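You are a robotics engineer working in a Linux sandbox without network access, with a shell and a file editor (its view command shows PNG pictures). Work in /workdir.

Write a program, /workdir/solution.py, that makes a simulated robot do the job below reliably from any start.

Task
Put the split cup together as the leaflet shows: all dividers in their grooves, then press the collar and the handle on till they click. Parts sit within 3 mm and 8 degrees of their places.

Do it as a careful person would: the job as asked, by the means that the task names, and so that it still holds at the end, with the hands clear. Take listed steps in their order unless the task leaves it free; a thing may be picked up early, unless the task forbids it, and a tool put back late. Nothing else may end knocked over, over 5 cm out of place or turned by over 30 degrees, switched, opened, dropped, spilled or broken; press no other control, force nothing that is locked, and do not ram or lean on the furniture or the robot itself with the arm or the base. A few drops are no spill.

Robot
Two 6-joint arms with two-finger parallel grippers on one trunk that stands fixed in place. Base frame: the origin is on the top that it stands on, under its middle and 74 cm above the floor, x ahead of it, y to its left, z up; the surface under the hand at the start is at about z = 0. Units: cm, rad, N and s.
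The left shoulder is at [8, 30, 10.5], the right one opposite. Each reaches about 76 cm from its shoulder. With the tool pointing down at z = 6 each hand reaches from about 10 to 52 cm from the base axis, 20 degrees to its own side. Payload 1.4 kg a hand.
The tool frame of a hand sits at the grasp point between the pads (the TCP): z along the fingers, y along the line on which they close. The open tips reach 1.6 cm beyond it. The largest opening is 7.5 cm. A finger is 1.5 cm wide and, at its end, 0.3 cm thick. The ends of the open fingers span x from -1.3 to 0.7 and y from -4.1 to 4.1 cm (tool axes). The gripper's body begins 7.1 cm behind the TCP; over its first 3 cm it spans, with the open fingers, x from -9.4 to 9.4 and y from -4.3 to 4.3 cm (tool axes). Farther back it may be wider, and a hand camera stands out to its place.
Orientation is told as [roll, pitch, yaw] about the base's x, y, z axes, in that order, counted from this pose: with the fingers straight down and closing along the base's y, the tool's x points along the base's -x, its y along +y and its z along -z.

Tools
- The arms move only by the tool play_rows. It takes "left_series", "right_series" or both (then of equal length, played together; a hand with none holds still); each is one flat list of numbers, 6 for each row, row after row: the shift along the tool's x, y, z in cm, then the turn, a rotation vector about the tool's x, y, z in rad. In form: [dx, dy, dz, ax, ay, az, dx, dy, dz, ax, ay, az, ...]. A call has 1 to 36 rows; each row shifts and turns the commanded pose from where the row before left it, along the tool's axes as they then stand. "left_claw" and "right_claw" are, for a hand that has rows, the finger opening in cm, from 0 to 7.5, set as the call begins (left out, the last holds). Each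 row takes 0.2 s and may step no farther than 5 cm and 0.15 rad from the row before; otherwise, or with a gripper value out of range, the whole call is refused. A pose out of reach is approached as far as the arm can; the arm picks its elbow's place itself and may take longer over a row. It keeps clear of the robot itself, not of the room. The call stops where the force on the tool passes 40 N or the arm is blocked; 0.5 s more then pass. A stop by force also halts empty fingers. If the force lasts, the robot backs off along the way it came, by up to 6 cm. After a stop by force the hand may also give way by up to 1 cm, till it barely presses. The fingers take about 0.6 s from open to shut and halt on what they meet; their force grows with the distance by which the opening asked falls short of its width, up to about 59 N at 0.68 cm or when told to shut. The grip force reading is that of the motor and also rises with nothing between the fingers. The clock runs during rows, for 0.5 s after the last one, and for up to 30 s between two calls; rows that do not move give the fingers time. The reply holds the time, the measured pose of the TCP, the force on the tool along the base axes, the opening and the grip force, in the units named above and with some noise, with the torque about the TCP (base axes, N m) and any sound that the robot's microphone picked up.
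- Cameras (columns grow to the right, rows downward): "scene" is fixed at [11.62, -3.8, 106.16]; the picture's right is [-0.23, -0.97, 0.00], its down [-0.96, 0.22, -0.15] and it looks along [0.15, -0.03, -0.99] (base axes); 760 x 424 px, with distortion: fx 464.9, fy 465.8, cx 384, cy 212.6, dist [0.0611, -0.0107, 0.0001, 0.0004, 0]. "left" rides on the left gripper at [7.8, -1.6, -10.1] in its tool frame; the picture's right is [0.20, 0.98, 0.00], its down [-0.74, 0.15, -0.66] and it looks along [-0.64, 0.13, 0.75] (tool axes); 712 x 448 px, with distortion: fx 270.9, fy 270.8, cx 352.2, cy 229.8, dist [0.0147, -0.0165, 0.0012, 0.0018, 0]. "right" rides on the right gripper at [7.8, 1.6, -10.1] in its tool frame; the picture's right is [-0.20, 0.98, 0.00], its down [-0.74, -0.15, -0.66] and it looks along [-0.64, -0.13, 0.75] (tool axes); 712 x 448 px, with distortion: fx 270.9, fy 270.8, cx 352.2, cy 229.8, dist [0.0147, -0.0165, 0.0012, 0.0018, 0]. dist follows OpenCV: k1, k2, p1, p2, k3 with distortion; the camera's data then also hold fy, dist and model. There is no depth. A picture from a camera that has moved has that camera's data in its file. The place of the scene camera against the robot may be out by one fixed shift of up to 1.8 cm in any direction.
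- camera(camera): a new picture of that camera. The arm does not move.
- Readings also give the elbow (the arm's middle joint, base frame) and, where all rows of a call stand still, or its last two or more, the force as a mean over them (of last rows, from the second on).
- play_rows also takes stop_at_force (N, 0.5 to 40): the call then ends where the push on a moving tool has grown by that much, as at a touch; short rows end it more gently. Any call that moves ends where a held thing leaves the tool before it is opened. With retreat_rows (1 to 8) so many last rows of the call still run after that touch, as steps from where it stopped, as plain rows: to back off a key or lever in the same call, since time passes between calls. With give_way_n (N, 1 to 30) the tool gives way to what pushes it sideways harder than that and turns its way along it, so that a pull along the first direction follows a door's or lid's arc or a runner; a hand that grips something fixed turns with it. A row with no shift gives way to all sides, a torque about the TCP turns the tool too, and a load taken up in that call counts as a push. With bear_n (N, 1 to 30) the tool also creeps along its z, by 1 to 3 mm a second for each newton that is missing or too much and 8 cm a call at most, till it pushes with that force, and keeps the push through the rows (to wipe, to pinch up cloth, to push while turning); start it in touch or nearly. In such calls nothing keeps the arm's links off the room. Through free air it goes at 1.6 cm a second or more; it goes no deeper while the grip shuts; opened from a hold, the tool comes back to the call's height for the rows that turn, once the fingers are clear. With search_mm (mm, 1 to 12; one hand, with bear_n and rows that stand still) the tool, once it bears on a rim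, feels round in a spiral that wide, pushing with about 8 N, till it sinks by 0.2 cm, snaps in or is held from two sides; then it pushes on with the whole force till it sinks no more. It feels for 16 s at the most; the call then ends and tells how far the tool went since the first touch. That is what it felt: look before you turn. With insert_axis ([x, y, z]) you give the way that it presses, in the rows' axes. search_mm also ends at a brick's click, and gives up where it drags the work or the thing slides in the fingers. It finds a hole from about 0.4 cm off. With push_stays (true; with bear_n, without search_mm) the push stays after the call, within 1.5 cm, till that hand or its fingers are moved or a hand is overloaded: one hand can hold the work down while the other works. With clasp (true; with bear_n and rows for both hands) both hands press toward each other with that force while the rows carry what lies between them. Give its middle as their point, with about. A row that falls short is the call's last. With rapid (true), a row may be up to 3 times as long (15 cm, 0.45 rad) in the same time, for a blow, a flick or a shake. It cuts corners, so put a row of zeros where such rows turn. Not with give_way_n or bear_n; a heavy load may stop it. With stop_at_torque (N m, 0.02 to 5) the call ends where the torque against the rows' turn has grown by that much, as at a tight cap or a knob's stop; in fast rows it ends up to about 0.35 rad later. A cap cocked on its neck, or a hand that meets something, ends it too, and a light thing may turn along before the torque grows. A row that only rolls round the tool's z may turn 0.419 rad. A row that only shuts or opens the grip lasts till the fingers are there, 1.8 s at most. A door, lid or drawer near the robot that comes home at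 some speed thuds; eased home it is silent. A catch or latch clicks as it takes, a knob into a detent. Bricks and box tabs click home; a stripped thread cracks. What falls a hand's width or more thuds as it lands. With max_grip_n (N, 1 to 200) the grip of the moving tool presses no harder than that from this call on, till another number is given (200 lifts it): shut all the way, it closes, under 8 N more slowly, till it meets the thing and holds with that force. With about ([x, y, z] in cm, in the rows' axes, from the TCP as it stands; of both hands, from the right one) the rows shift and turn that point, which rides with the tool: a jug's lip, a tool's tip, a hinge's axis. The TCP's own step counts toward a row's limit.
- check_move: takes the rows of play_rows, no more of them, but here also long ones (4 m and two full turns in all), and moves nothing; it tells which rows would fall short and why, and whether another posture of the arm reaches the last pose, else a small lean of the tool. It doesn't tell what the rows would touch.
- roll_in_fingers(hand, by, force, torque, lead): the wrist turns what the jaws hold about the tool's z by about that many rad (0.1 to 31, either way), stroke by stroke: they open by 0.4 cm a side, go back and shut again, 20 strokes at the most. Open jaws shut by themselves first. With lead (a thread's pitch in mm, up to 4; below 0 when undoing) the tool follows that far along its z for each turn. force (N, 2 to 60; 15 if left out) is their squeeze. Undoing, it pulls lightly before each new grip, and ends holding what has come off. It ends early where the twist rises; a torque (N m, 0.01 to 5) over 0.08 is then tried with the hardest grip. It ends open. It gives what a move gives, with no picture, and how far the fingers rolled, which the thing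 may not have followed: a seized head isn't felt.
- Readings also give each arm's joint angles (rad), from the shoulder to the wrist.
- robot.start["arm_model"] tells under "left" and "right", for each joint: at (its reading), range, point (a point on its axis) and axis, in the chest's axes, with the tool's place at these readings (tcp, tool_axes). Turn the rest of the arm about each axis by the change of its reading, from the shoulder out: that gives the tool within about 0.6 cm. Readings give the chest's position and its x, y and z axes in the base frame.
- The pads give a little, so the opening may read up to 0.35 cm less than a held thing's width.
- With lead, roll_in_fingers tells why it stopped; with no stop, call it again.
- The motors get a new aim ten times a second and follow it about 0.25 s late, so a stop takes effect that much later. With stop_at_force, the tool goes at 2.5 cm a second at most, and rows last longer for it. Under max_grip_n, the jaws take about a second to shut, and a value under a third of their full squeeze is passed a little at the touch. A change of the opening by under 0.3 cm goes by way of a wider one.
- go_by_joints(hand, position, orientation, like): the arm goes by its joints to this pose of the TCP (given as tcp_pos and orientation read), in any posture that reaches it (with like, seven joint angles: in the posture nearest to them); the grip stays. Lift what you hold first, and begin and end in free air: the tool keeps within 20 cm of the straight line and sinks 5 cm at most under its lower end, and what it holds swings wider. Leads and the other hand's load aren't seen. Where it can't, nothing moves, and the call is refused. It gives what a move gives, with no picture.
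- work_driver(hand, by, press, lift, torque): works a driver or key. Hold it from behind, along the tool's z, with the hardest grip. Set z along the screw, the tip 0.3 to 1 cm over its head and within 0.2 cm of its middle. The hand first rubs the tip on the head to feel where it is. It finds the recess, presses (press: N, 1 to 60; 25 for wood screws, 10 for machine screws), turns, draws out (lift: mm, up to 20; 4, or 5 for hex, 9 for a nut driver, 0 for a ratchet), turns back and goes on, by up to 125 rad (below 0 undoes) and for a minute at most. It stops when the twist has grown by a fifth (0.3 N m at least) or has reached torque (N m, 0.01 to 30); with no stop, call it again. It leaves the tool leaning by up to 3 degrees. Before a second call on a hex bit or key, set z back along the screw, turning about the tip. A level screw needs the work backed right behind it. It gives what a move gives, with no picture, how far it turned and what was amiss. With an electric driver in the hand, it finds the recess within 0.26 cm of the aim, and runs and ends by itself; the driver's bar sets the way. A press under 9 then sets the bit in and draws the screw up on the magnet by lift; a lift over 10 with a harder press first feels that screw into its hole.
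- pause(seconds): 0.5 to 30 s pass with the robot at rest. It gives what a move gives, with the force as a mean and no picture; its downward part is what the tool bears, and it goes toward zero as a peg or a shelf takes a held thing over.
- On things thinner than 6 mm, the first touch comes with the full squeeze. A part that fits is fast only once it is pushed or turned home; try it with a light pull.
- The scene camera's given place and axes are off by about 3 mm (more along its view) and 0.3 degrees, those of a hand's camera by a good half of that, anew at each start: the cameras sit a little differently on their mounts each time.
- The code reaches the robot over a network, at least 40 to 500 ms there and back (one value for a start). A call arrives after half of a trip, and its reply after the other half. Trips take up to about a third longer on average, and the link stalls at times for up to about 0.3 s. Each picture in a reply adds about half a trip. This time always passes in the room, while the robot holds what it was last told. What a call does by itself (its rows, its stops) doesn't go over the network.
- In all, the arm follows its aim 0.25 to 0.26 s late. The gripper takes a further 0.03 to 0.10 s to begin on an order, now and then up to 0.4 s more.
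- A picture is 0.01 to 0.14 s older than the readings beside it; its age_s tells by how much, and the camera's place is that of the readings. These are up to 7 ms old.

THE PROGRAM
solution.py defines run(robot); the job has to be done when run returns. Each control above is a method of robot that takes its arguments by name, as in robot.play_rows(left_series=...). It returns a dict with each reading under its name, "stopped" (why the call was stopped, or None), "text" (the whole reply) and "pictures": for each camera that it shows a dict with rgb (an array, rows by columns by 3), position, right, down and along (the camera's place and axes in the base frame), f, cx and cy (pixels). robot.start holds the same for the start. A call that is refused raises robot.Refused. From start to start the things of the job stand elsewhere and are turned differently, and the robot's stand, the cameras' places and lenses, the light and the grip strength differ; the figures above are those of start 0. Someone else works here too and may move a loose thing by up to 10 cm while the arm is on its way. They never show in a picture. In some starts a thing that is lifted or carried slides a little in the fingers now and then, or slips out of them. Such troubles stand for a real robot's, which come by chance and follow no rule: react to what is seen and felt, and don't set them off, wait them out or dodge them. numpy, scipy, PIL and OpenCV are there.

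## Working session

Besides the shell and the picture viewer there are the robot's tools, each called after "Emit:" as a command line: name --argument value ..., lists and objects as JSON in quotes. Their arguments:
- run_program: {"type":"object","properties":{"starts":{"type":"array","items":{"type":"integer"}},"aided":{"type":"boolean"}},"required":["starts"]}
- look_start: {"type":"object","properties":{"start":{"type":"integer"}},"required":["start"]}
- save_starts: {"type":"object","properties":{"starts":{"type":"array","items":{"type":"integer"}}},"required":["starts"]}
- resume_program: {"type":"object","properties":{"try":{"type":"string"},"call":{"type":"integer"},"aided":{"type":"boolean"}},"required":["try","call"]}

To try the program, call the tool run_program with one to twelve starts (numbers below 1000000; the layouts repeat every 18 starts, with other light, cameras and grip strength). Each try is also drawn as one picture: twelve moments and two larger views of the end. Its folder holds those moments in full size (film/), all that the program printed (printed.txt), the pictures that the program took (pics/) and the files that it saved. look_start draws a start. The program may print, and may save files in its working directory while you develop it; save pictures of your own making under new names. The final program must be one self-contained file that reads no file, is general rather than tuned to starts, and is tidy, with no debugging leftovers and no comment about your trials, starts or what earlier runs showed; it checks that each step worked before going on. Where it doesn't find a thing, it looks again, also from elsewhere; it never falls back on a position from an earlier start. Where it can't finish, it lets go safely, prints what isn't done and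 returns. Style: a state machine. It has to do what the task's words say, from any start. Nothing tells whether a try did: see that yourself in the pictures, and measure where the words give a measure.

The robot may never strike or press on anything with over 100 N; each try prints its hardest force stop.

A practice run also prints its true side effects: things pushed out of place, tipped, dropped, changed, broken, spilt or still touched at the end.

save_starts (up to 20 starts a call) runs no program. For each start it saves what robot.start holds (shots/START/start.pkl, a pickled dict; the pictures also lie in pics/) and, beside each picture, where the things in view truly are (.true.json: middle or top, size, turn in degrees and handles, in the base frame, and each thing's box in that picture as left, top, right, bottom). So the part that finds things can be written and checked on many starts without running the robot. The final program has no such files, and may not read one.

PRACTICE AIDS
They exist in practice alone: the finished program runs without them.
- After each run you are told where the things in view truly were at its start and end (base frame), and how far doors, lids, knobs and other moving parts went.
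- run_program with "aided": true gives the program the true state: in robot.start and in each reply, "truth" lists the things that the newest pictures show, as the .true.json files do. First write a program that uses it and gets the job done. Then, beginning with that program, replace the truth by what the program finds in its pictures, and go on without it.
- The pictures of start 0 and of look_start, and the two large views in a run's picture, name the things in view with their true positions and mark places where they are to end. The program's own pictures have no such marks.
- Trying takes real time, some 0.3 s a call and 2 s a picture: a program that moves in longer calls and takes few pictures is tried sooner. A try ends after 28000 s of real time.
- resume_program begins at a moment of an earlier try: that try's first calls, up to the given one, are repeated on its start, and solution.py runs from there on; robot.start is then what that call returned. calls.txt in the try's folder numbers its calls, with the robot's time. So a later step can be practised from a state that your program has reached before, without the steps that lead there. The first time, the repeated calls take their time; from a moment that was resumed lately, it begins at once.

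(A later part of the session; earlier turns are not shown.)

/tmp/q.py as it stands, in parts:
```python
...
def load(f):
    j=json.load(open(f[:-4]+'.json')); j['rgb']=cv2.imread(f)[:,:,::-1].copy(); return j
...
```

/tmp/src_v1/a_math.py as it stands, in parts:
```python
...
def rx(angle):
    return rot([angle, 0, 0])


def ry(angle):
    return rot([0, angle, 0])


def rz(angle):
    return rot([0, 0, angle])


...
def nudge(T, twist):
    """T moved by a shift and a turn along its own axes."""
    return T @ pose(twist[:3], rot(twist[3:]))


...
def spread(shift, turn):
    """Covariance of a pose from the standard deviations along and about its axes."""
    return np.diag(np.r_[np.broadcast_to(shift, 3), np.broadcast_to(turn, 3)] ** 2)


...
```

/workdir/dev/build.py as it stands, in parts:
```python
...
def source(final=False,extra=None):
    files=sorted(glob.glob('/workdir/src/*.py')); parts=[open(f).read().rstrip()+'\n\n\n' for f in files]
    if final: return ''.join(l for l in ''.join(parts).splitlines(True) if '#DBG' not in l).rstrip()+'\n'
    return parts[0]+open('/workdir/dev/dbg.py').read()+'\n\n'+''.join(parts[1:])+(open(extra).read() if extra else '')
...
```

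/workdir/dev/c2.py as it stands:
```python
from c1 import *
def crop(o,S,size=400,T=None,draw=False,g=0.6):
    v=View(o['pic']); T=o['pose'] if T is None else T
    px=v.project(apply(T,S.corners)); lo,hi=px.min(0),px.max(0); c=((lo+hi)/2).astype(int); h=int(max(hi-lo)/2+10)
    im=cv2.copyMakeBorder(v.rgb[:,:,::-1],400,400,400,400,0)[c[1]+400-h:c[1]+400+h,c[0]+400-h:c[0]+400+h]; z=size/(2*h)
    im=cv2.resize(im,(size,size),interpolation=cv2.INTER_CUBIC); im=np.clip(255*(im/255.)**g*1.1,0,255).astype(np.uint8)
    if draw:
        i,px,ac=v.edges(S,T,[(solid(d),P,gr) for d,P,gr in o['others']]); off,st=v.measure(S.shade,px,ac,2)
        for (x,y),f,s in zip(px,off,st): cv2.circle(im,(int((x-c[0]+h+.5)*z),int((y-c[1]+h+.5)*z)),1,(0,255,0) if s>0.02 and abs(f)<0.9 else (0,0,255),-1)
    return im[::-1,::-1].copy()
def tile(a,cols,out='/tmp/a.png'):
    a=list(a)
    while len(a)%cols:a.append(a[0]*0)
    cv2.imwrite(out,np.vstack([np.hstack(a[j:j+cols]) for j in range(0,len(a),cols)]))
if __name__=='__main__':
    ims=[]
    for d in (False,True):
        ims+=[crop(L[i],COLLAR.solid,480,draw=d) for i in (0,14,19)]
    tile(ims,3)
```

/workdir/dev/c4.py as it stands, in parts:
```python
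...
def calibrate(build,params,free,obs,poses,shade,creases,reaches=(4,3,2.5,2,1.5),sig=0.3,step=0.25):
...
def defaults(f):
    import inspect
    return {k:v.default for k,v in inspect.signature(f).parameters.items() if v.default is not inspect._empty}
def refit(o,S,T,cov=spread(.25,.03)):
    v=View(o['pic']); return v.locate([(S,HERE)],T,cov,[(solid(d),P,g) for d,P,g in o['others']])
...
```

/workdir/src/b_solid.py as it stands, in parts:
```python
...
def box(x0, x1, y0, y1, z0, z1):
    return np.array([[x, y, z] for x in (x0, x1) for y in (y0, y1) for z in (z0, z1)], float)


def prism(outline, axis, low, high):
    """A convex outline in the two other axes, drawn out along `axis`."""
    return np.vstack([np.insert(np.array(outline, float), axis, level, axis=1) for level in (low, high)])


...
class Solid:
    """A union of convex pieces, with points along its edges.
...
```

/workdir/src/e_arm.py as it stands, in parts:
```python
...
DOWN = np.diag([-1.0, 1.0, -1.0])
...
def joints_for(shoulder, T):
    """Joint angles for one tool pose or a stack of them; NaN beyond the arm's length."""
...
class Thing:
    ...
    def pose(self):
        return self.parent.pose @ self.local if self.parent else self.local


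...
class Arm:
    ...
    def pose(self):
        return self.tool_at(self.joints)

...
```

View /tmp/a.png

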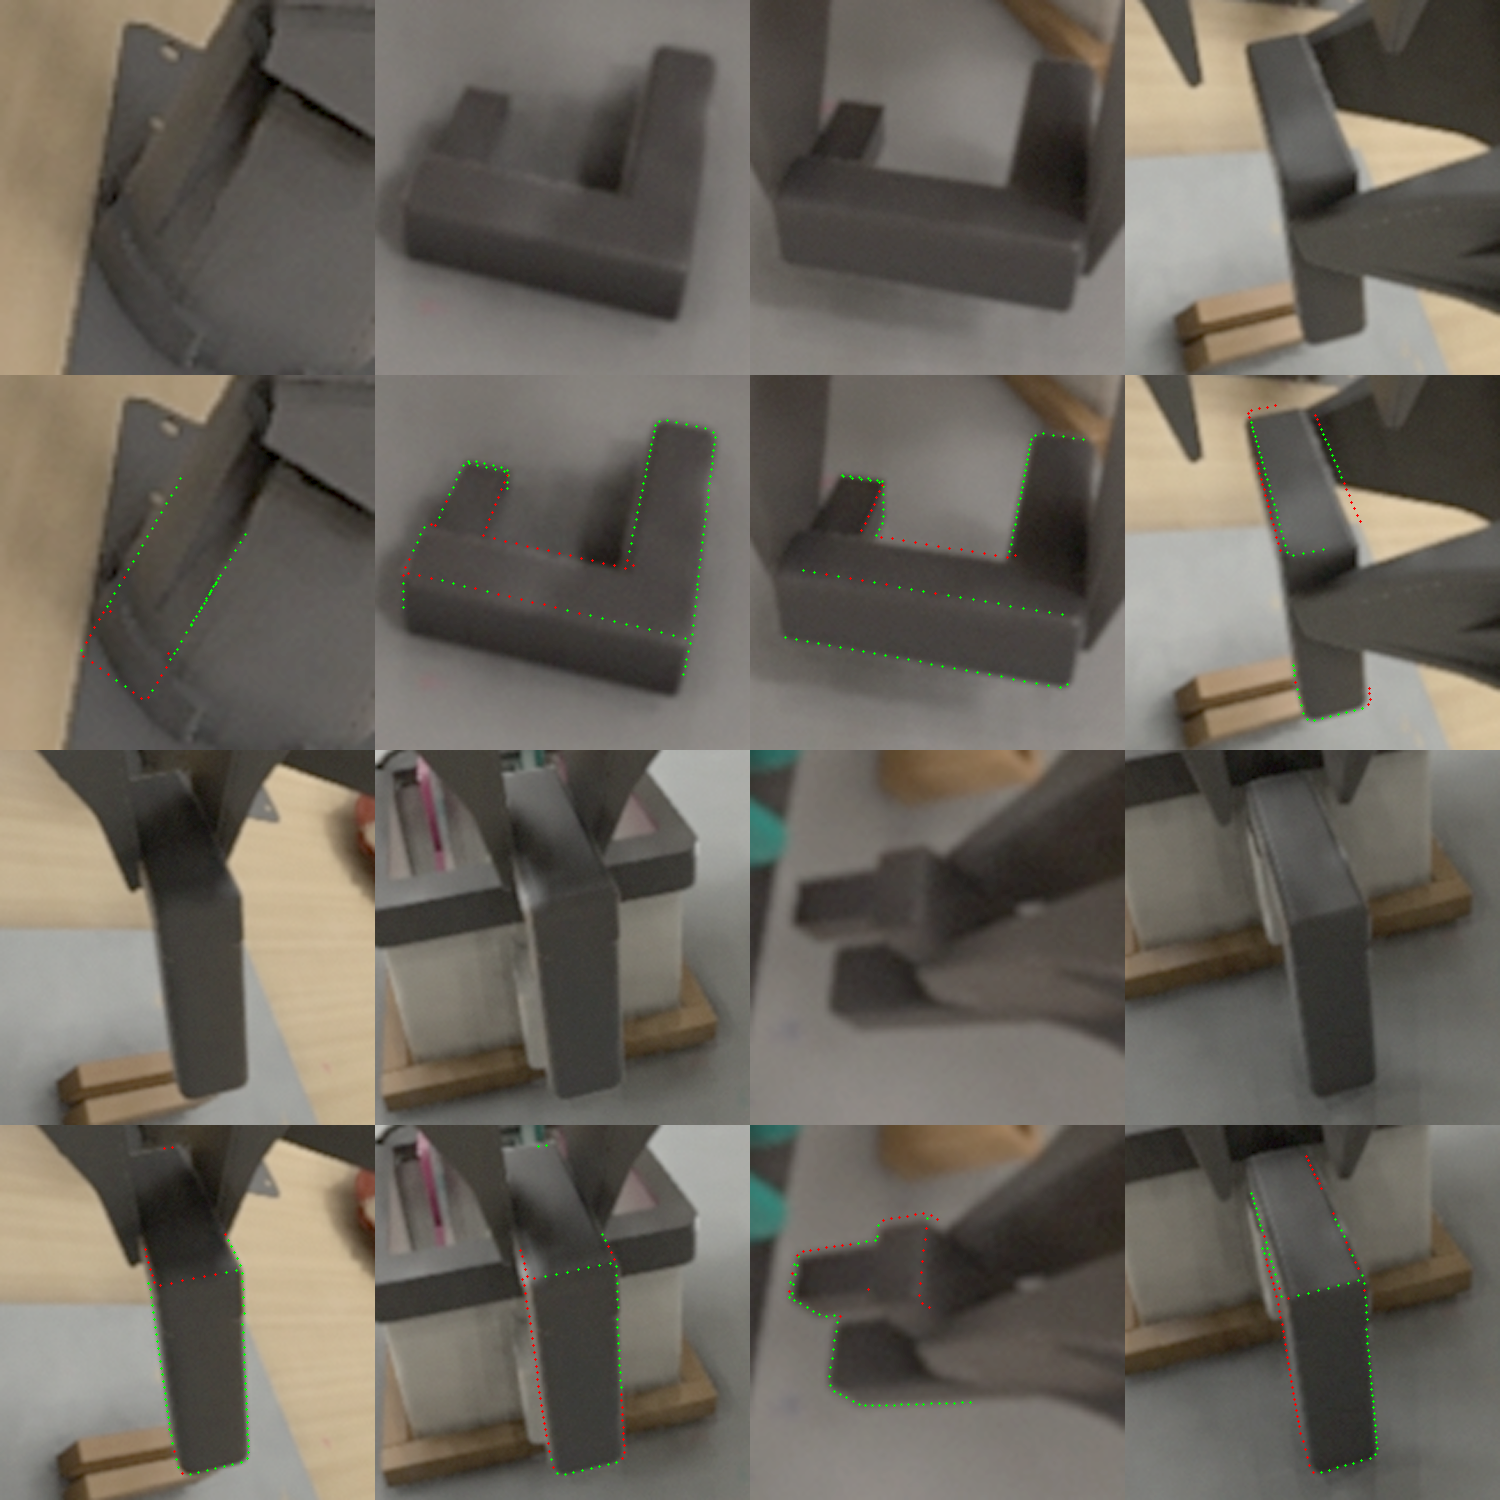

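```bash
cd /workdir/dev; ./lg 007_start6 330 400 | head -40; cat > c7.py <<'EOF'
from c4 import *
def bevelled(x0,x1,y0,y1,z0,z1,c):
    return np.vstack([box(x0,x1,y0+c,y1-c,z0+c,z1-c),box(x0+c,x1-c,y0,y1,z0+c,z1-c),box(x0+c,x1-c,y0+c,y1-c,z0,z1)])
def handle_p(x0=0.53,x1=4.43,xb=3.15,w=0.8,h=1.17,low=4.3,p=0.46,pl=2.3,pc=0.1,c=0.1,wb=0.8):
    arm=prism([(-w,c),(c-w,0),(w-c,0),(w,c),(w,h-c),(w-c,h),(c-w,h),(-w,h-c)],0,-x0,x1)
    bar=prism([(xb+c,-wb),(x1-c,-wb),(x1,-wb+c),(x1,wb-c),(x1-c,wb),(xb+c,wb),(xb,wb-c),(xb,-wb+c)],2,-low,0)
    peg=np.vstack([box(-p,p,-p,p,-pl+2*pc,0),box(-p+pc,p-pc,-p+pc,p-pc,-pl,-pl)[::2]])
    return [arm,bar,peg]
idx=list(range(68,87)); obs=[L[i] for i in idx]; p=defaults(handle_p); S=Solid(handle_p(**p),'dark',True,.2)
fits=[refit(o,S,o['pose'],spread(.2,.04)) for o in obs]
print([(i,round(o['merit'],2),round(f.merit,2)) for i,o,f in zip(idx,obs,fits)])
p,poses=calibrate(handle_p,p,[k for k in p if k not in('low','x1')],obs,[f.pose for f in fits],'dark',True,step=.2,sig=.1,reaches=(3,2.5,2,1.5))
S=Solid(handle_p(**p),'dark',True,.2)
fits=[refit(o,S,T,spread(.1,.01)) for o,T in zip(obs,poses)]
print([(i,round(o['merit'],2),round(f.merit,2)) for i,o,f in zip(idx,obs,fits)])
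EOF
time python3 c7.py
```

```text
[330] search scene:handle .63 (([29.81, 46.53, .8]), -85, ([., 1., .]))
[332] search left:handle .51 (([43.51, 44.41, 2.48]), 3, ([-1., ., .]))
[335] search right:handle .48 (([41.01, -6.4 , 2.6]), -65, ([., 1., .]))
[337] search right:handle .44 (([41.1 , -6.25, 2.6]), -65, ([., 1., .]))
[339] search right:handle .56 (([37.38, 45.48, .8]), -47, ([., 1., .]))
[342] search left:handle .42 (([39.57, 43.36, 2.48]), 0, ([-1., ., .]))
[344] search left:handle .74 (([40.98, -6.47, 2.6]), -64, ([., 1., .]))
[347] search right:handle .61 (([44. , 49.99, .8]), 8, ([., 1., .]))
[350] search left:handle .28 (([45.55, 45.4 , 1.82]), -153, ([.51, . , .86]))
[352] search left:handle .53 (([40.68, -6.31, 2.6]), -65, ([., 1., .]))
[355] search right:handle .42 (([8. , -31.27, .8]), 90, ([., 1., .]))
[358] search left:handle .56 (([9.16, -29.81, 1.82]), -112, ([.51, . , .86]))
[358] [('collar', ([30.02, -11.28, 8.57])), ('handle', ([9.13, -29.89, 1.82]))]
[358] STATE make_plan handle
[358] no plan
[358] TROUBLE no grip takes the handle to its seat
[358] STATE recover handle
[359] STATE make_plan handle
[359] no plan
[359] TROUBLE no grip takes the handle to its seat
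[359] STATE recover handle
[360] STATE make_plan handle
[360] no plan
[360] TROUBLE no grip takes the handle to its seat
[360] STATE recover handle
[361] STATE make_plan handle
[361] no plan
[361] TROUBLE no grip takes the handle to its seat
[361] STATE finish handle
[362] STATE report handle
[(68, 0.64, 0.54), (69, 0.67, 0.56), (70, 0.7, 0.52), (71, 0.72, 0.52), (72, 0.57, 0.53), (73, 0.62, 0.59), (74, 0.64, 0.62), (75, 0.71, 0.68), (76, 0.45, 0.58), (77, 0.64, 0.73), (78, 0.44, 0.51), (79, 0.47, 0.67), (80, 0.45, 0.5), (81, 0.47, 0.54), (82, 0.46, 0.49), (83, 0.47, 0.62), (84, 0.51, 0.46), (85, 0.54, 0.64), (86, 0.58, 0.62)]
3 0.303 {'x0': 0.5, 'xb': 3.14, 'w': 0.78, 'h': 1.05, 'p': 0.45, 'pl': 2.29, 'pc': 0.0, 'c': 0.06, 'wb': 0.75}
2.5 0.295 {'x0': 0.46, 'xb': 3.15, 'w': 0.77, 'h': 1.03, 'p': 0.44, 'pl': 2.32, 'pc': -0.0, 'c': 0.04, 'wb': 0.73}
2 0.246 {'x0': 0.49, 'xb': 3.15, 'w': 0.77, 'h': 1.02, 'p': 0.44, 'pl': 2.29, 'pc': -0.02, 'c': 0.03, 'wb': 0.73}
1.5 0.217 {'x0': 0.51, 'xb': 3.15, 'w': 0.76, 'h': 1.02, 'p': 0.45, 'pl': 2.29, 'pc': -0.01, 'c': 0.02, 'wb': 0.72}
[(68, 0.64, 0.62), (69, 0.67, 0.63), (70, 0.7, 0.69), (71, 0.72, 0.7), (72, 0.57, 0.65), (73, 0.62, 0.64), (74, 0.64, 0.67), (75, 0.71, 0.69), (76, 0.45, 0.7), (77, 0.64, 0.87), (78, 0.44, 0.74), (79, 0.47, 0.73), (80, 0.45, 0.74), (81, 0.47, 0.73), (82, 0.46, 0.74), (83, 0.47, 0.57), (84, 0.51, 0.75), (85, 0.54, 0.72), (86, 0.58, 0.75)]
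real	0m52.475s
user	0m55.420s
sys	0m1.574s
```

```bash
cd /workdir/dev; sed -i "s/p=defaults(handle_p);/p=defaults(handle_p); p.update(x0=.52,x1=4.43,w=.77,wb=.74,h=1.08,c=0.02,pc=0.01,p=.45,low=4.35);/; s/not in('low','x1')/not in('x0','x1','c','pc')/" c7.py; python3 c7.py; ./lg 007_start11 20 200 | head -60
```

```text
[(68, 0.64, 0.58), (69, 0.67, 0.61), (70, 0.7, 0.68), (71, 0.72, 0.7), (72, 0.57, 0.49), (73, 0.62, 0.62), (74, 0.64, 0.62), (75, 0.71, 0.7), (76, 0.45, 0.68), (77, 0.64, 0.7), (78, 0.44, 0.72), (79, 0.47, 0.63), (80, 0.45, 0.72), (81, 0.47, 0.59), (82, 0.46, 0.72), (83, 0.47, 0.59), (84, 0.51, 0.73), (85, 0.54, 0.69), (86, 0.58, 0.72)]
3 0.28 {'xb': 3.15, 'w': 0.77, 'h': 1.02, 'low': 4.41, 'p': 0.45, 'pl': 2.35, 'wb': 0.73}
2.5 0.246 {'xb': 3.15, 'w': 0.77, 'h': 1.01, 'low': 4.43, 'p': 0.45, 'pl': 2.36, 'wb': 0.73}
2 0.222 {'xb': 3.15, 'w': 0.77, 'h': 1.01, 'low': 4.46, 'p': 0.45, 'pl': 2.37, 'wb': 0.73}
1.5 0.196 {'xb': 3.15, 'w': 0.77, 'h': 1.02, 'low': 4.47, 'p': 0.46, 'pl': 2.37, 'wb': 0.73}
[(68, 0.64, 0.63), (69, 0.67, 0.64), (70, 0.7, 0.69), (71, 0.72, 0.71), (72, 0.57, 0.59), (73, 0.62, 0.65), (74, 0.64, 0.67), (75, 0.71, 0.69), (76, 0.45, 0.7), (77, 0.64, 0.86), (78, 0.44, 0.76), (79, 0.47, 0.73), (80, 0.45, 0.75), (81, 0.47, 0.73), (82, 0.46, 0.75), (83, 0.47, 0.61), (84, 0.51, 0.76), (85, 0.54, 0.71), (86, 0.58, 0.76)]
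[26] grasped [-. . .02 -. -. .] right lag [-.02 .03 .07] F [1.46, 3.11, 1.47] open .18 grip 52.3
[27] lifted right lag [-.06 .08 -.26] F [.1, -1.8, -.6] open .18 grip 51.7
[28] STATE bring first tall
[29] !! right None ['right hand out of reach, approached as far as the arm can: row 5 (row 5: joint 4 at its end (1 is at the shoulder); short by 2.2 cm and .017 rad)']
[29] TROUBLE the right arm found no free way
[29] STATE recover first tall
[30] STATE make_plan first tall
[30] no plan
[30] TROUBLE no grip takes the first tall to its seat
[30] STATE recover first tall
[31] STATE make_plan first tall
[31] no plan
[31] TROUBLE no grip takes the first tall to its seat
[31] STATE recover first tall
[32] STATE make_plan first tall
[32] no plan
[32] TROUBLE no grip takes the first tall to its seat
[32] STATE finish first tall
[33] STATE report first tall
```

```bash
cd /workdir/dev; cat > c8.py <<'EOF'
from replay import *
import numpy as np
st,log=pickle.load(open('/workdir/runs/007_start11/calls.pkl','rb'))
G={'__name__':'builtins'}; exec(source(),G); globals().update({k:v for k,v in G.items() if k[0]!='_'})
def rp(r,s): 
    a,b,c=r[s+'_orientation']; return pose(r[s+'_tcp_pos'],rz(c)@ry(b)@rx(a)@DOWN)
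n,k,r=log[28]; print(n,k.keys()); T=rp(log[26][2],'right'); sh=np.array([6,-30,10.5])
print(log[26][2]['right_joint angles'],joints_for(sh,T))
for row in np.reshape(k['right_series'],(-1,6)):
    T=nudge(T,row); print(row,joints_for(sh,T))
print(r['right_joint angles'],joints_for(sh,rp(r,'right')),r['text'][-400:])
EOF
python3 c8.py;  ./lg 007_start11 10 26 | grep PLAN
```

```text
play_rows dict_keys(['right_series'])
[1.042, 0.421, 0.0, 1.222, 0.995, 1.285, -0.494] [ 1.04  0.42 -0.35 -0.57  0.29  0.49]
[ 0.66 -1.23 -2.89  0.02  0.03  0.01] [ 1.    0.41 -0.43 -0.45  0.28  0.53]
[ 0.8  -0.98 -2.93  0.02  0.03  0.01] [ 0.96  0.41 -0.53 -0.33  0.27  0.56]
[ 0.92 -0.72 -2.95  0.01  0.03  0.01] [ 0.92  0.41 -0.63 -0.21  0.25  0.59]
[ 1.03 -0.45 -2.95  0.01  0.03  0.01] [ 0.89  0.42 -0.74 -0.07  0.24  0.61]
[ 1.12 -0.17 -2.92  0.01  0.03  0.01] [ 0.86  0.44 -0.88  0.07  0.23  0.63]
[ 1.2   0.12 -2.87  0.01  0.03  0.01] [0.83  nan  nan  nan 0.21 0.65]
[ 0.  0.  0.  0. -0. -0.] [0.83  nan  nan  nan 0.21 0.65]
[ 0.4  -0.56  1.54 -0.06  0.06  0.04] [0.82  nan  nan  nan 0.23 0.65]
[ 0.42 -0.57  1.58 -0.06  0.06  0.04] [0.8   nan  nan  nan 0.25 0.65]
[-0. -0. -0. -0. -0. -0.] [0.8   nan  nan  nan 0.25 0.65]
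[ 1.21 -0.12  2.15 -0.01  0.01  0.01] [ 0.79  0.56 -0.94  0.22  0.25  0.65]
[-0. -0. -0.  0.  0. -0.] [ 0.79  0.56 -0.94  0.22  0.25  0.65]
[ 1.03 -0.01  1.68  0.   -0.   -0.  ] [ 0.79  0.45 -0.68  0.07  0.25  0.66]
[ 0. -0.  0.  0. -0.  0.] [ 0.79  0.45 -0.68  0.07  0.25  0.66]
[0.881, 0.422, 0.0, 0.808, 1.529, 1.325, -0.621] [ 0.88  0.42 -0.76 -0.04  0.25  0.62] es: [0.881, 0.422, 0.0, 0.808, 1.529, 1.325, -0.621]
right_elbow: [14.34, -20.38, 34.63]
right hand out of reach, approached as far as the arm can: row 5 (row 5: joint 4 at its end (1 is at the shoulder); short by 2.2 cm and 0.017 rad)
right joints allow a turn about the tool's z of: [0.175, -1.396]
chest position: [-0.0, -0.0, 10.49]
chest axes: [[1.0, 0.0, 0.0], [0.0, 1.0, 0.0], [0.0, 0.0, 1.0]]
[17] PLAN right w0.28 at[.3 . 10.7] z[-. .5 -.9] x[. -.9 -.5] room0.62 c0.1 | seat right w0.28 at[.3 . 10.7] z[-. .5 -.9] x[. -.9 -.5] room0.59 c0.1 | meet None | spot No
```

```bash
cd /workdir/dev; for s in 2 6 7; do echo == $s; ./lg 007_start$s 195 400 | grep -E "snap|home|pressed|engaged|lowered|checked|STATE (press|lower|engage)" | W=150 cut -c1-150 | head -32; done
```

```text
== 2
[195] checked h=0.00 [. .05 .04] [.2 .4 .2] sd [.09 .07 .05] [.5 .6 .4] inhand 
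[252] STATE engage collar
[255] engaged h=1.05 [.11 .06 -.18] [-.1 -.5 -.2] sd [.03 .03 .04] [.2 .3 .3] inhand [-.13 .05 -.13 -.61 -.38 .12]
[258] engaged h=1.05 [.04 .07 -.93] [.1 -.9 -.3] sd [.06 .05 .06] [.3 .3 .3] inhand [-.13 .05 -.14 -.65 -.46 .12]
[258] STATE lower collar
[259] home [.11 .05 .11] left lag [-. -.1 -.56] F [-.4, 1.1, 3.6] open .74 grip 56.1
[261] home h=0.00 [.04 .07 .05] [.1 -.8 -.2] sd [.06 .05 .06] [.3 .3 .3] inhand [-.13 .05 -.13 -.68 -.47 .11]
[265] checked h=0.00 [-.04 .05 -.02] [-.4 -.2 .3] sd [.07 .05 .07] [.3 .3 .3] inhand 
[265] STATE press collar
[276] !! left None ['heard: snap']
[276] pressed [.04 .01 .04] left lag [.05 -.06 -.45] F [4.24, -4.0, 5.74] open 7.49 grip .0
[277] pressed [.09 -. .08] left lag [.12 -.12 -1.13] F [2.6, -2.27, 7.48] open 7.47 grip .0
[278] pressed [.13 .01 .11] left lag [.17 -.19 -1.81] F [1.16, -.45, 9.34] open 7.48 grip .1
[279] pressed [.16 -. .15] left lag [.2 -.23 -2.49] F [4.42, -3.2, 15.04] open 7.48 grip .1
[280] pressed [.16 .01 .18] left lag [.2 -.29 -3.17] F [3.92, -3.06, 17.0] open 7.48 grip .0
[281] pressed [.16 -. .22] left lag [.2 -.33 -3.84] F [2.2, -.65, 19.65] open 7.48 grip .1
[284] checked h=0.00 [-.02 -.01 .03] [-.9 -.4 .3] sd [.02 .03 .06] [.4 .4 .3] inhand 
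[284] STATE press collar
[291] pressed [.04 -.03 .04] left lag [.04 -.03 -.46] F [4.19, -4.45, 5.95] open 7.48 grip .1
[292] pressed [.05 -.03 .1] left lag [.05 -.09 -1.11] F [3.5, -3.73, 9.91] open 7.51 grip .0
[293] pressed [.13 -.04 .1] left lag [.13 -.13 -1.8] F [3.12, -3.07, 11.99] open 7.51 grip .1
[294] pressed [.15 -.01 .11] left lag [.15 -.22 -2.51] F [-.13, .2, 12.64] open 7.51 grip .2
[295] pressed [.15 .01 .15] left lag [.15 -.3 -3.19] F [.02, -.99, 16.35] open 7.51 grip .0
[296] pressed [.16 .01 .17] left lag [.15 -.34 -3.89] F [.42, .02, 19.51] open 7.51 grip .1
[299] checked h=0.00 [-.03 -.02 .] [-1.1 -.6 .2] sd [.02 .03 .05] [.4 .3 .3] inhand 
[299] STATE press collar
[306] pressed [-.08 -.11 .12] left lag [-.13 .05 -.43] F [1.49, -1.83, 2.56] open 7.5 grip .0
[307] pressed [-.06 -.11 .18] left lag [-.11 -. -1.07] F [2.36, -3.53, 9.2] open 7.5 grip .1
[308] pressed [-.02 -.11 .22] left lag [-.08 -.06 -1.73] F [1.12, -3.03, 11.66] open 7.48 grip .0
[309] pressed [-.05 -.05 .27] left lag [-.13 -.18 -2.39] F [-.66, -.92, 13.47] open 7.5 grip .1
[310] pressed [-.02 -.04 .3] left lag [-.11 -.25 -3.07] F [-1.62, -.43, 16.06] open 7.5 grip .4
[311] pressed [. -.05 .33] left lag [-.11 -.29 -3.74] F [-2.88, .95, 19.54] open 7.5 grip .1
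== 6
[274] STATE engage collar
[277] engaged h=1.05 [-.02 -.03 -.6] [-.2 -.2 .1] sd [.02 .02 .04] [.2 .2 .2] inhand [.04 .06 -.05 -1.15 .23 -.09]
[277] STATE lower collar
[278] !! right None ['heard: snap']
[278] home [-.03 -.18 -.17] right lag [.1 -.02 -.3] F [2.0, .7, 2.3] open .78 grip 50.2
[280] home h=0.00 [-.05 -.02 -.2] [-.3 -. -.1] sd [.02 .02 .04] [.2 .2 .2] inhand [.04 .05 -.06 -1.19 .36 .02]
[284] checked h=0.00 [-.01 . -.19] [-1.3 .3 -.5] sd [.03 .03 .05] [.3 .3 .3] inhand 
[284] STATE press collar
[291] pressed [.11 -.02 .18] right lag [.08 .01 -.29] F [1.96, 2.11, 3.53] open 7.49 grip .0
[292] pressed [.16 .01 .2] right lag [.1 -.03 -.96] F [1.88, 1.35, 8.03] open 7.49 grip .1
[293] pressed [.19 .01 .18] right lag [.1 -.04 -1.65] F [2.24, 1.49, 12.18] open 7.48 grip .1
[294] pressed [.19 -.03 .19] right lag [.07 -.03 -2.33] F [1.44, 1.36, 16.5] open 7.48 grip .0
[295] pressed [.19 -.05 .21] right lag [.02 -.03 -3.] F [-.31, .9, 20.2] open 7.48 grip .0
[296] pressed [.18 -.09 .24] right lag [-.04 -.01 -3.67] F [-.14, 2.11, 24.35] open 7.48 grip .0
[299] checked h=0.00 [.02 .02 -.13] [-1. -.2 -.2] sd [.02 .03 .05] [.4 .3 .3] inhand 
[299] STATE press collar
[306] pressed [.02 .03 .11] right lag [.01 -.03 -.39] F [3.16, 1.54, 4.32] open 7.48 grip .1
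[307] pressed [.01 -.02 .15] right lag [-.02 -. -1.04] F [3.95, 3.05, 10.38] open 7.48 grip .0
[308] pressed [.06 -.04 .17] right lag [.01 . -1.71] F [3.28, 2.5, 12.81] open 7.48 grip .1
[309] pressed [.1 -.03 .18] right lag [.01 -.03 -2.39] F [4.13, 2.55, 17.39] open 7.48 grip .1
[310] pressed [.11 -.06 .19] right lag [-.02 -.02 -3.08] F [2.09, 1.32, 20.51] open 7.48 grip .0
[311] pressed [.21 -.07 .27] right lag [.04 -.04 -3.68] F [2.66, 1.65, 25.01] open 7.48 grip .1
[314] checked h=0.00 [-. .02 -.08] [-1.1 -.2 -.4] sd [.02 .03 .05] [.4 .4 .3] inhand 
[314] STATE press collar
[320] pressed [.04 .02 .24] right lag [-.05 -.02 -.25] F [2.13, 1.78, 3.42] open 7.49 grip .1
[321] pressed [.07 .04 .29] right lag [-.07 -.05 -.88] F [1.06, 1.36, 7.61] open 7.49 grip .1
[322] pressed [.07 .02 .33] right lag [-.1 -.04 -1.54] F [.65, .57, 11.28] open 7.48 grip .0
[323] pressed [.09 -.01 .35] right lag [-.12 -.02 -2.2] F [-.99, .54, 14.99] open 7.48 grip .0
[324] pressed [.09 -.05 .39] right lag [-.18 .01 -2.86] F [-2.67, .69, 19.77] open 7.48 grip .1
[325] pressed [.16 -.05 .43] right lag [-.18 -.01 -3.49] F [-3.87, 1.13, 23.86] open 7.48 grip .0
[328] checked h=0.00 [.02 .03 -.06] [-1.1 -.5 -.4] sd [.03 .03 .05] [.3 .3 .3] inhand 
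== 7
[218] STATE engage collar
[221] engaged h=1.05 [-.04 .02 -.51] [.3 .3 .1] sd [.03 .03 .06] [.3 .3 .3] inhand [-.06 -. -.09 -.61 -1.4 .16]
[221] STATE lower collar
[222] !! right None ['heard: snap']
[222] home [-.01 .12 -.2] right lag [.03 .03 -.38] F [-1.0, -.2, 1.3] open .75 grip 56.6
[224] home h=0.00 [-.06 -.02 -.2] [.1 .4 .] sd [.03 .03 .06] [.3 .3 .3] inhand [-.05 -. -.1 -.68 -1.28 .26]
[228] checked h=0.00 [-. -.02 -.04] [.1 -.5 .] sd [.03 .03 .05] [.3 .2 .3] inhand 
[228] STATE press collar
[236] pressed [-.03 -.05 .06] right lag [.01 .06 -.45] F [2.18, 1.97, 3.09] open 7.49 grip .1
[237] pressed [-.01 -.05 .13] right lag [.07 .09 -1.1] F [2.81, 2.46, 8.28] open 7.48 grip .1
[238] pressed [.03 -.02 .16] right lag [.16 .08 -1.78] F [3.72, 3.25, 12.2] open 7.48 grip .1
[239] pressed [.03 -.08 .19] right lag [.2 .16 -2.48] F [.84, 1.09, 13.33] open 7.48 grip .1
[240] pressed [.05 -.11 .23] right lag [.26 .2 -3.15] F [1.22, 1.43, 17.41] open 7.48 grip .1
[241] pressed [.09 -.11 .26] right lag [.32 .21 -3.84] F [.49, .3, 20.38] open 7.48 grip .0
[244] checked h=0.00 [. -.03 -.05] [-. -.1 -.] sd [.02 .03 .05] [.3 .3 .3] inhand 
[244] STATE press collar
[250] pressed [.09 -.08 .06] right lag [.12 .1 -.43] F [2.61, 3.09, 5.81] open 7.48 grip .0
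[251] pressed [.13 -.07 .12] right lag [.21 .13 -1.08] F [2.41, 3.08, 10.01] open 7.48 grip .0
[252] pressed [.13 -.1 .16] right lag [.24 .2 -1.77] F [1.57, 2.45, 13.84] open 7.49 grip .1
[253] pressed [.15 -.14 .17] right lag [.31 .27 -2.48] F [-.21, .62, 15.28] open 7.48 grip .0
[254] pressed [.16 -.15 .21] right lag [.34 .3 -3.15] F [-.79, .74, 19.74] open 7.48 grip .0
[255] pressed [.21 -.16 .26] right lag [.41 .33 -3.81] F [-2.23, .13, 23.41] open 7.48 grip .1
[258] checked h=0.00 [.02 .02 -.06] [-.6 -.3 .2] sd [.02 .03 .06] [.4 .3 .3] inhand 
[258] STATE press collar
[267] pressed [.02 .02 .13] right lag [.02 .02 -.37] F [.57, .77, 4.06] open 7.48 grip .1
[268] pressed [.05 -.02 .19] right lag [.09 .11 -1.02] F [.73, 1.57, 8.58] open 7.45 grip .1
[269] pressed [.08 -.05 .24] right lag [.15 .19 -1.68] F [-.31, 1.55, 12.03] open 7.45 grip .1
[270] pressed [.09 -.08 .29] right lag [.19 .26 -2.34] F [-1.28, .95, 15.9] open 7.48 grip .0
[271] pressed [.12 -.1 .34] right lag [.25 .31 -3.] F [-3.21, -.16, 19.19] open 7.49 grip .1
[272] pressed [.16 -.09 .38] right lag [.32 .34 -3.67] F [-4.98, .03, 23.86] open 7.48 grip .1
[275] checked h=0.00 [.02 .04 -.06] [-1. -.6 -.1] sd [.03 .03 .06] [.3 .3 .3] inhand 
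[322] STATE engage handle
```

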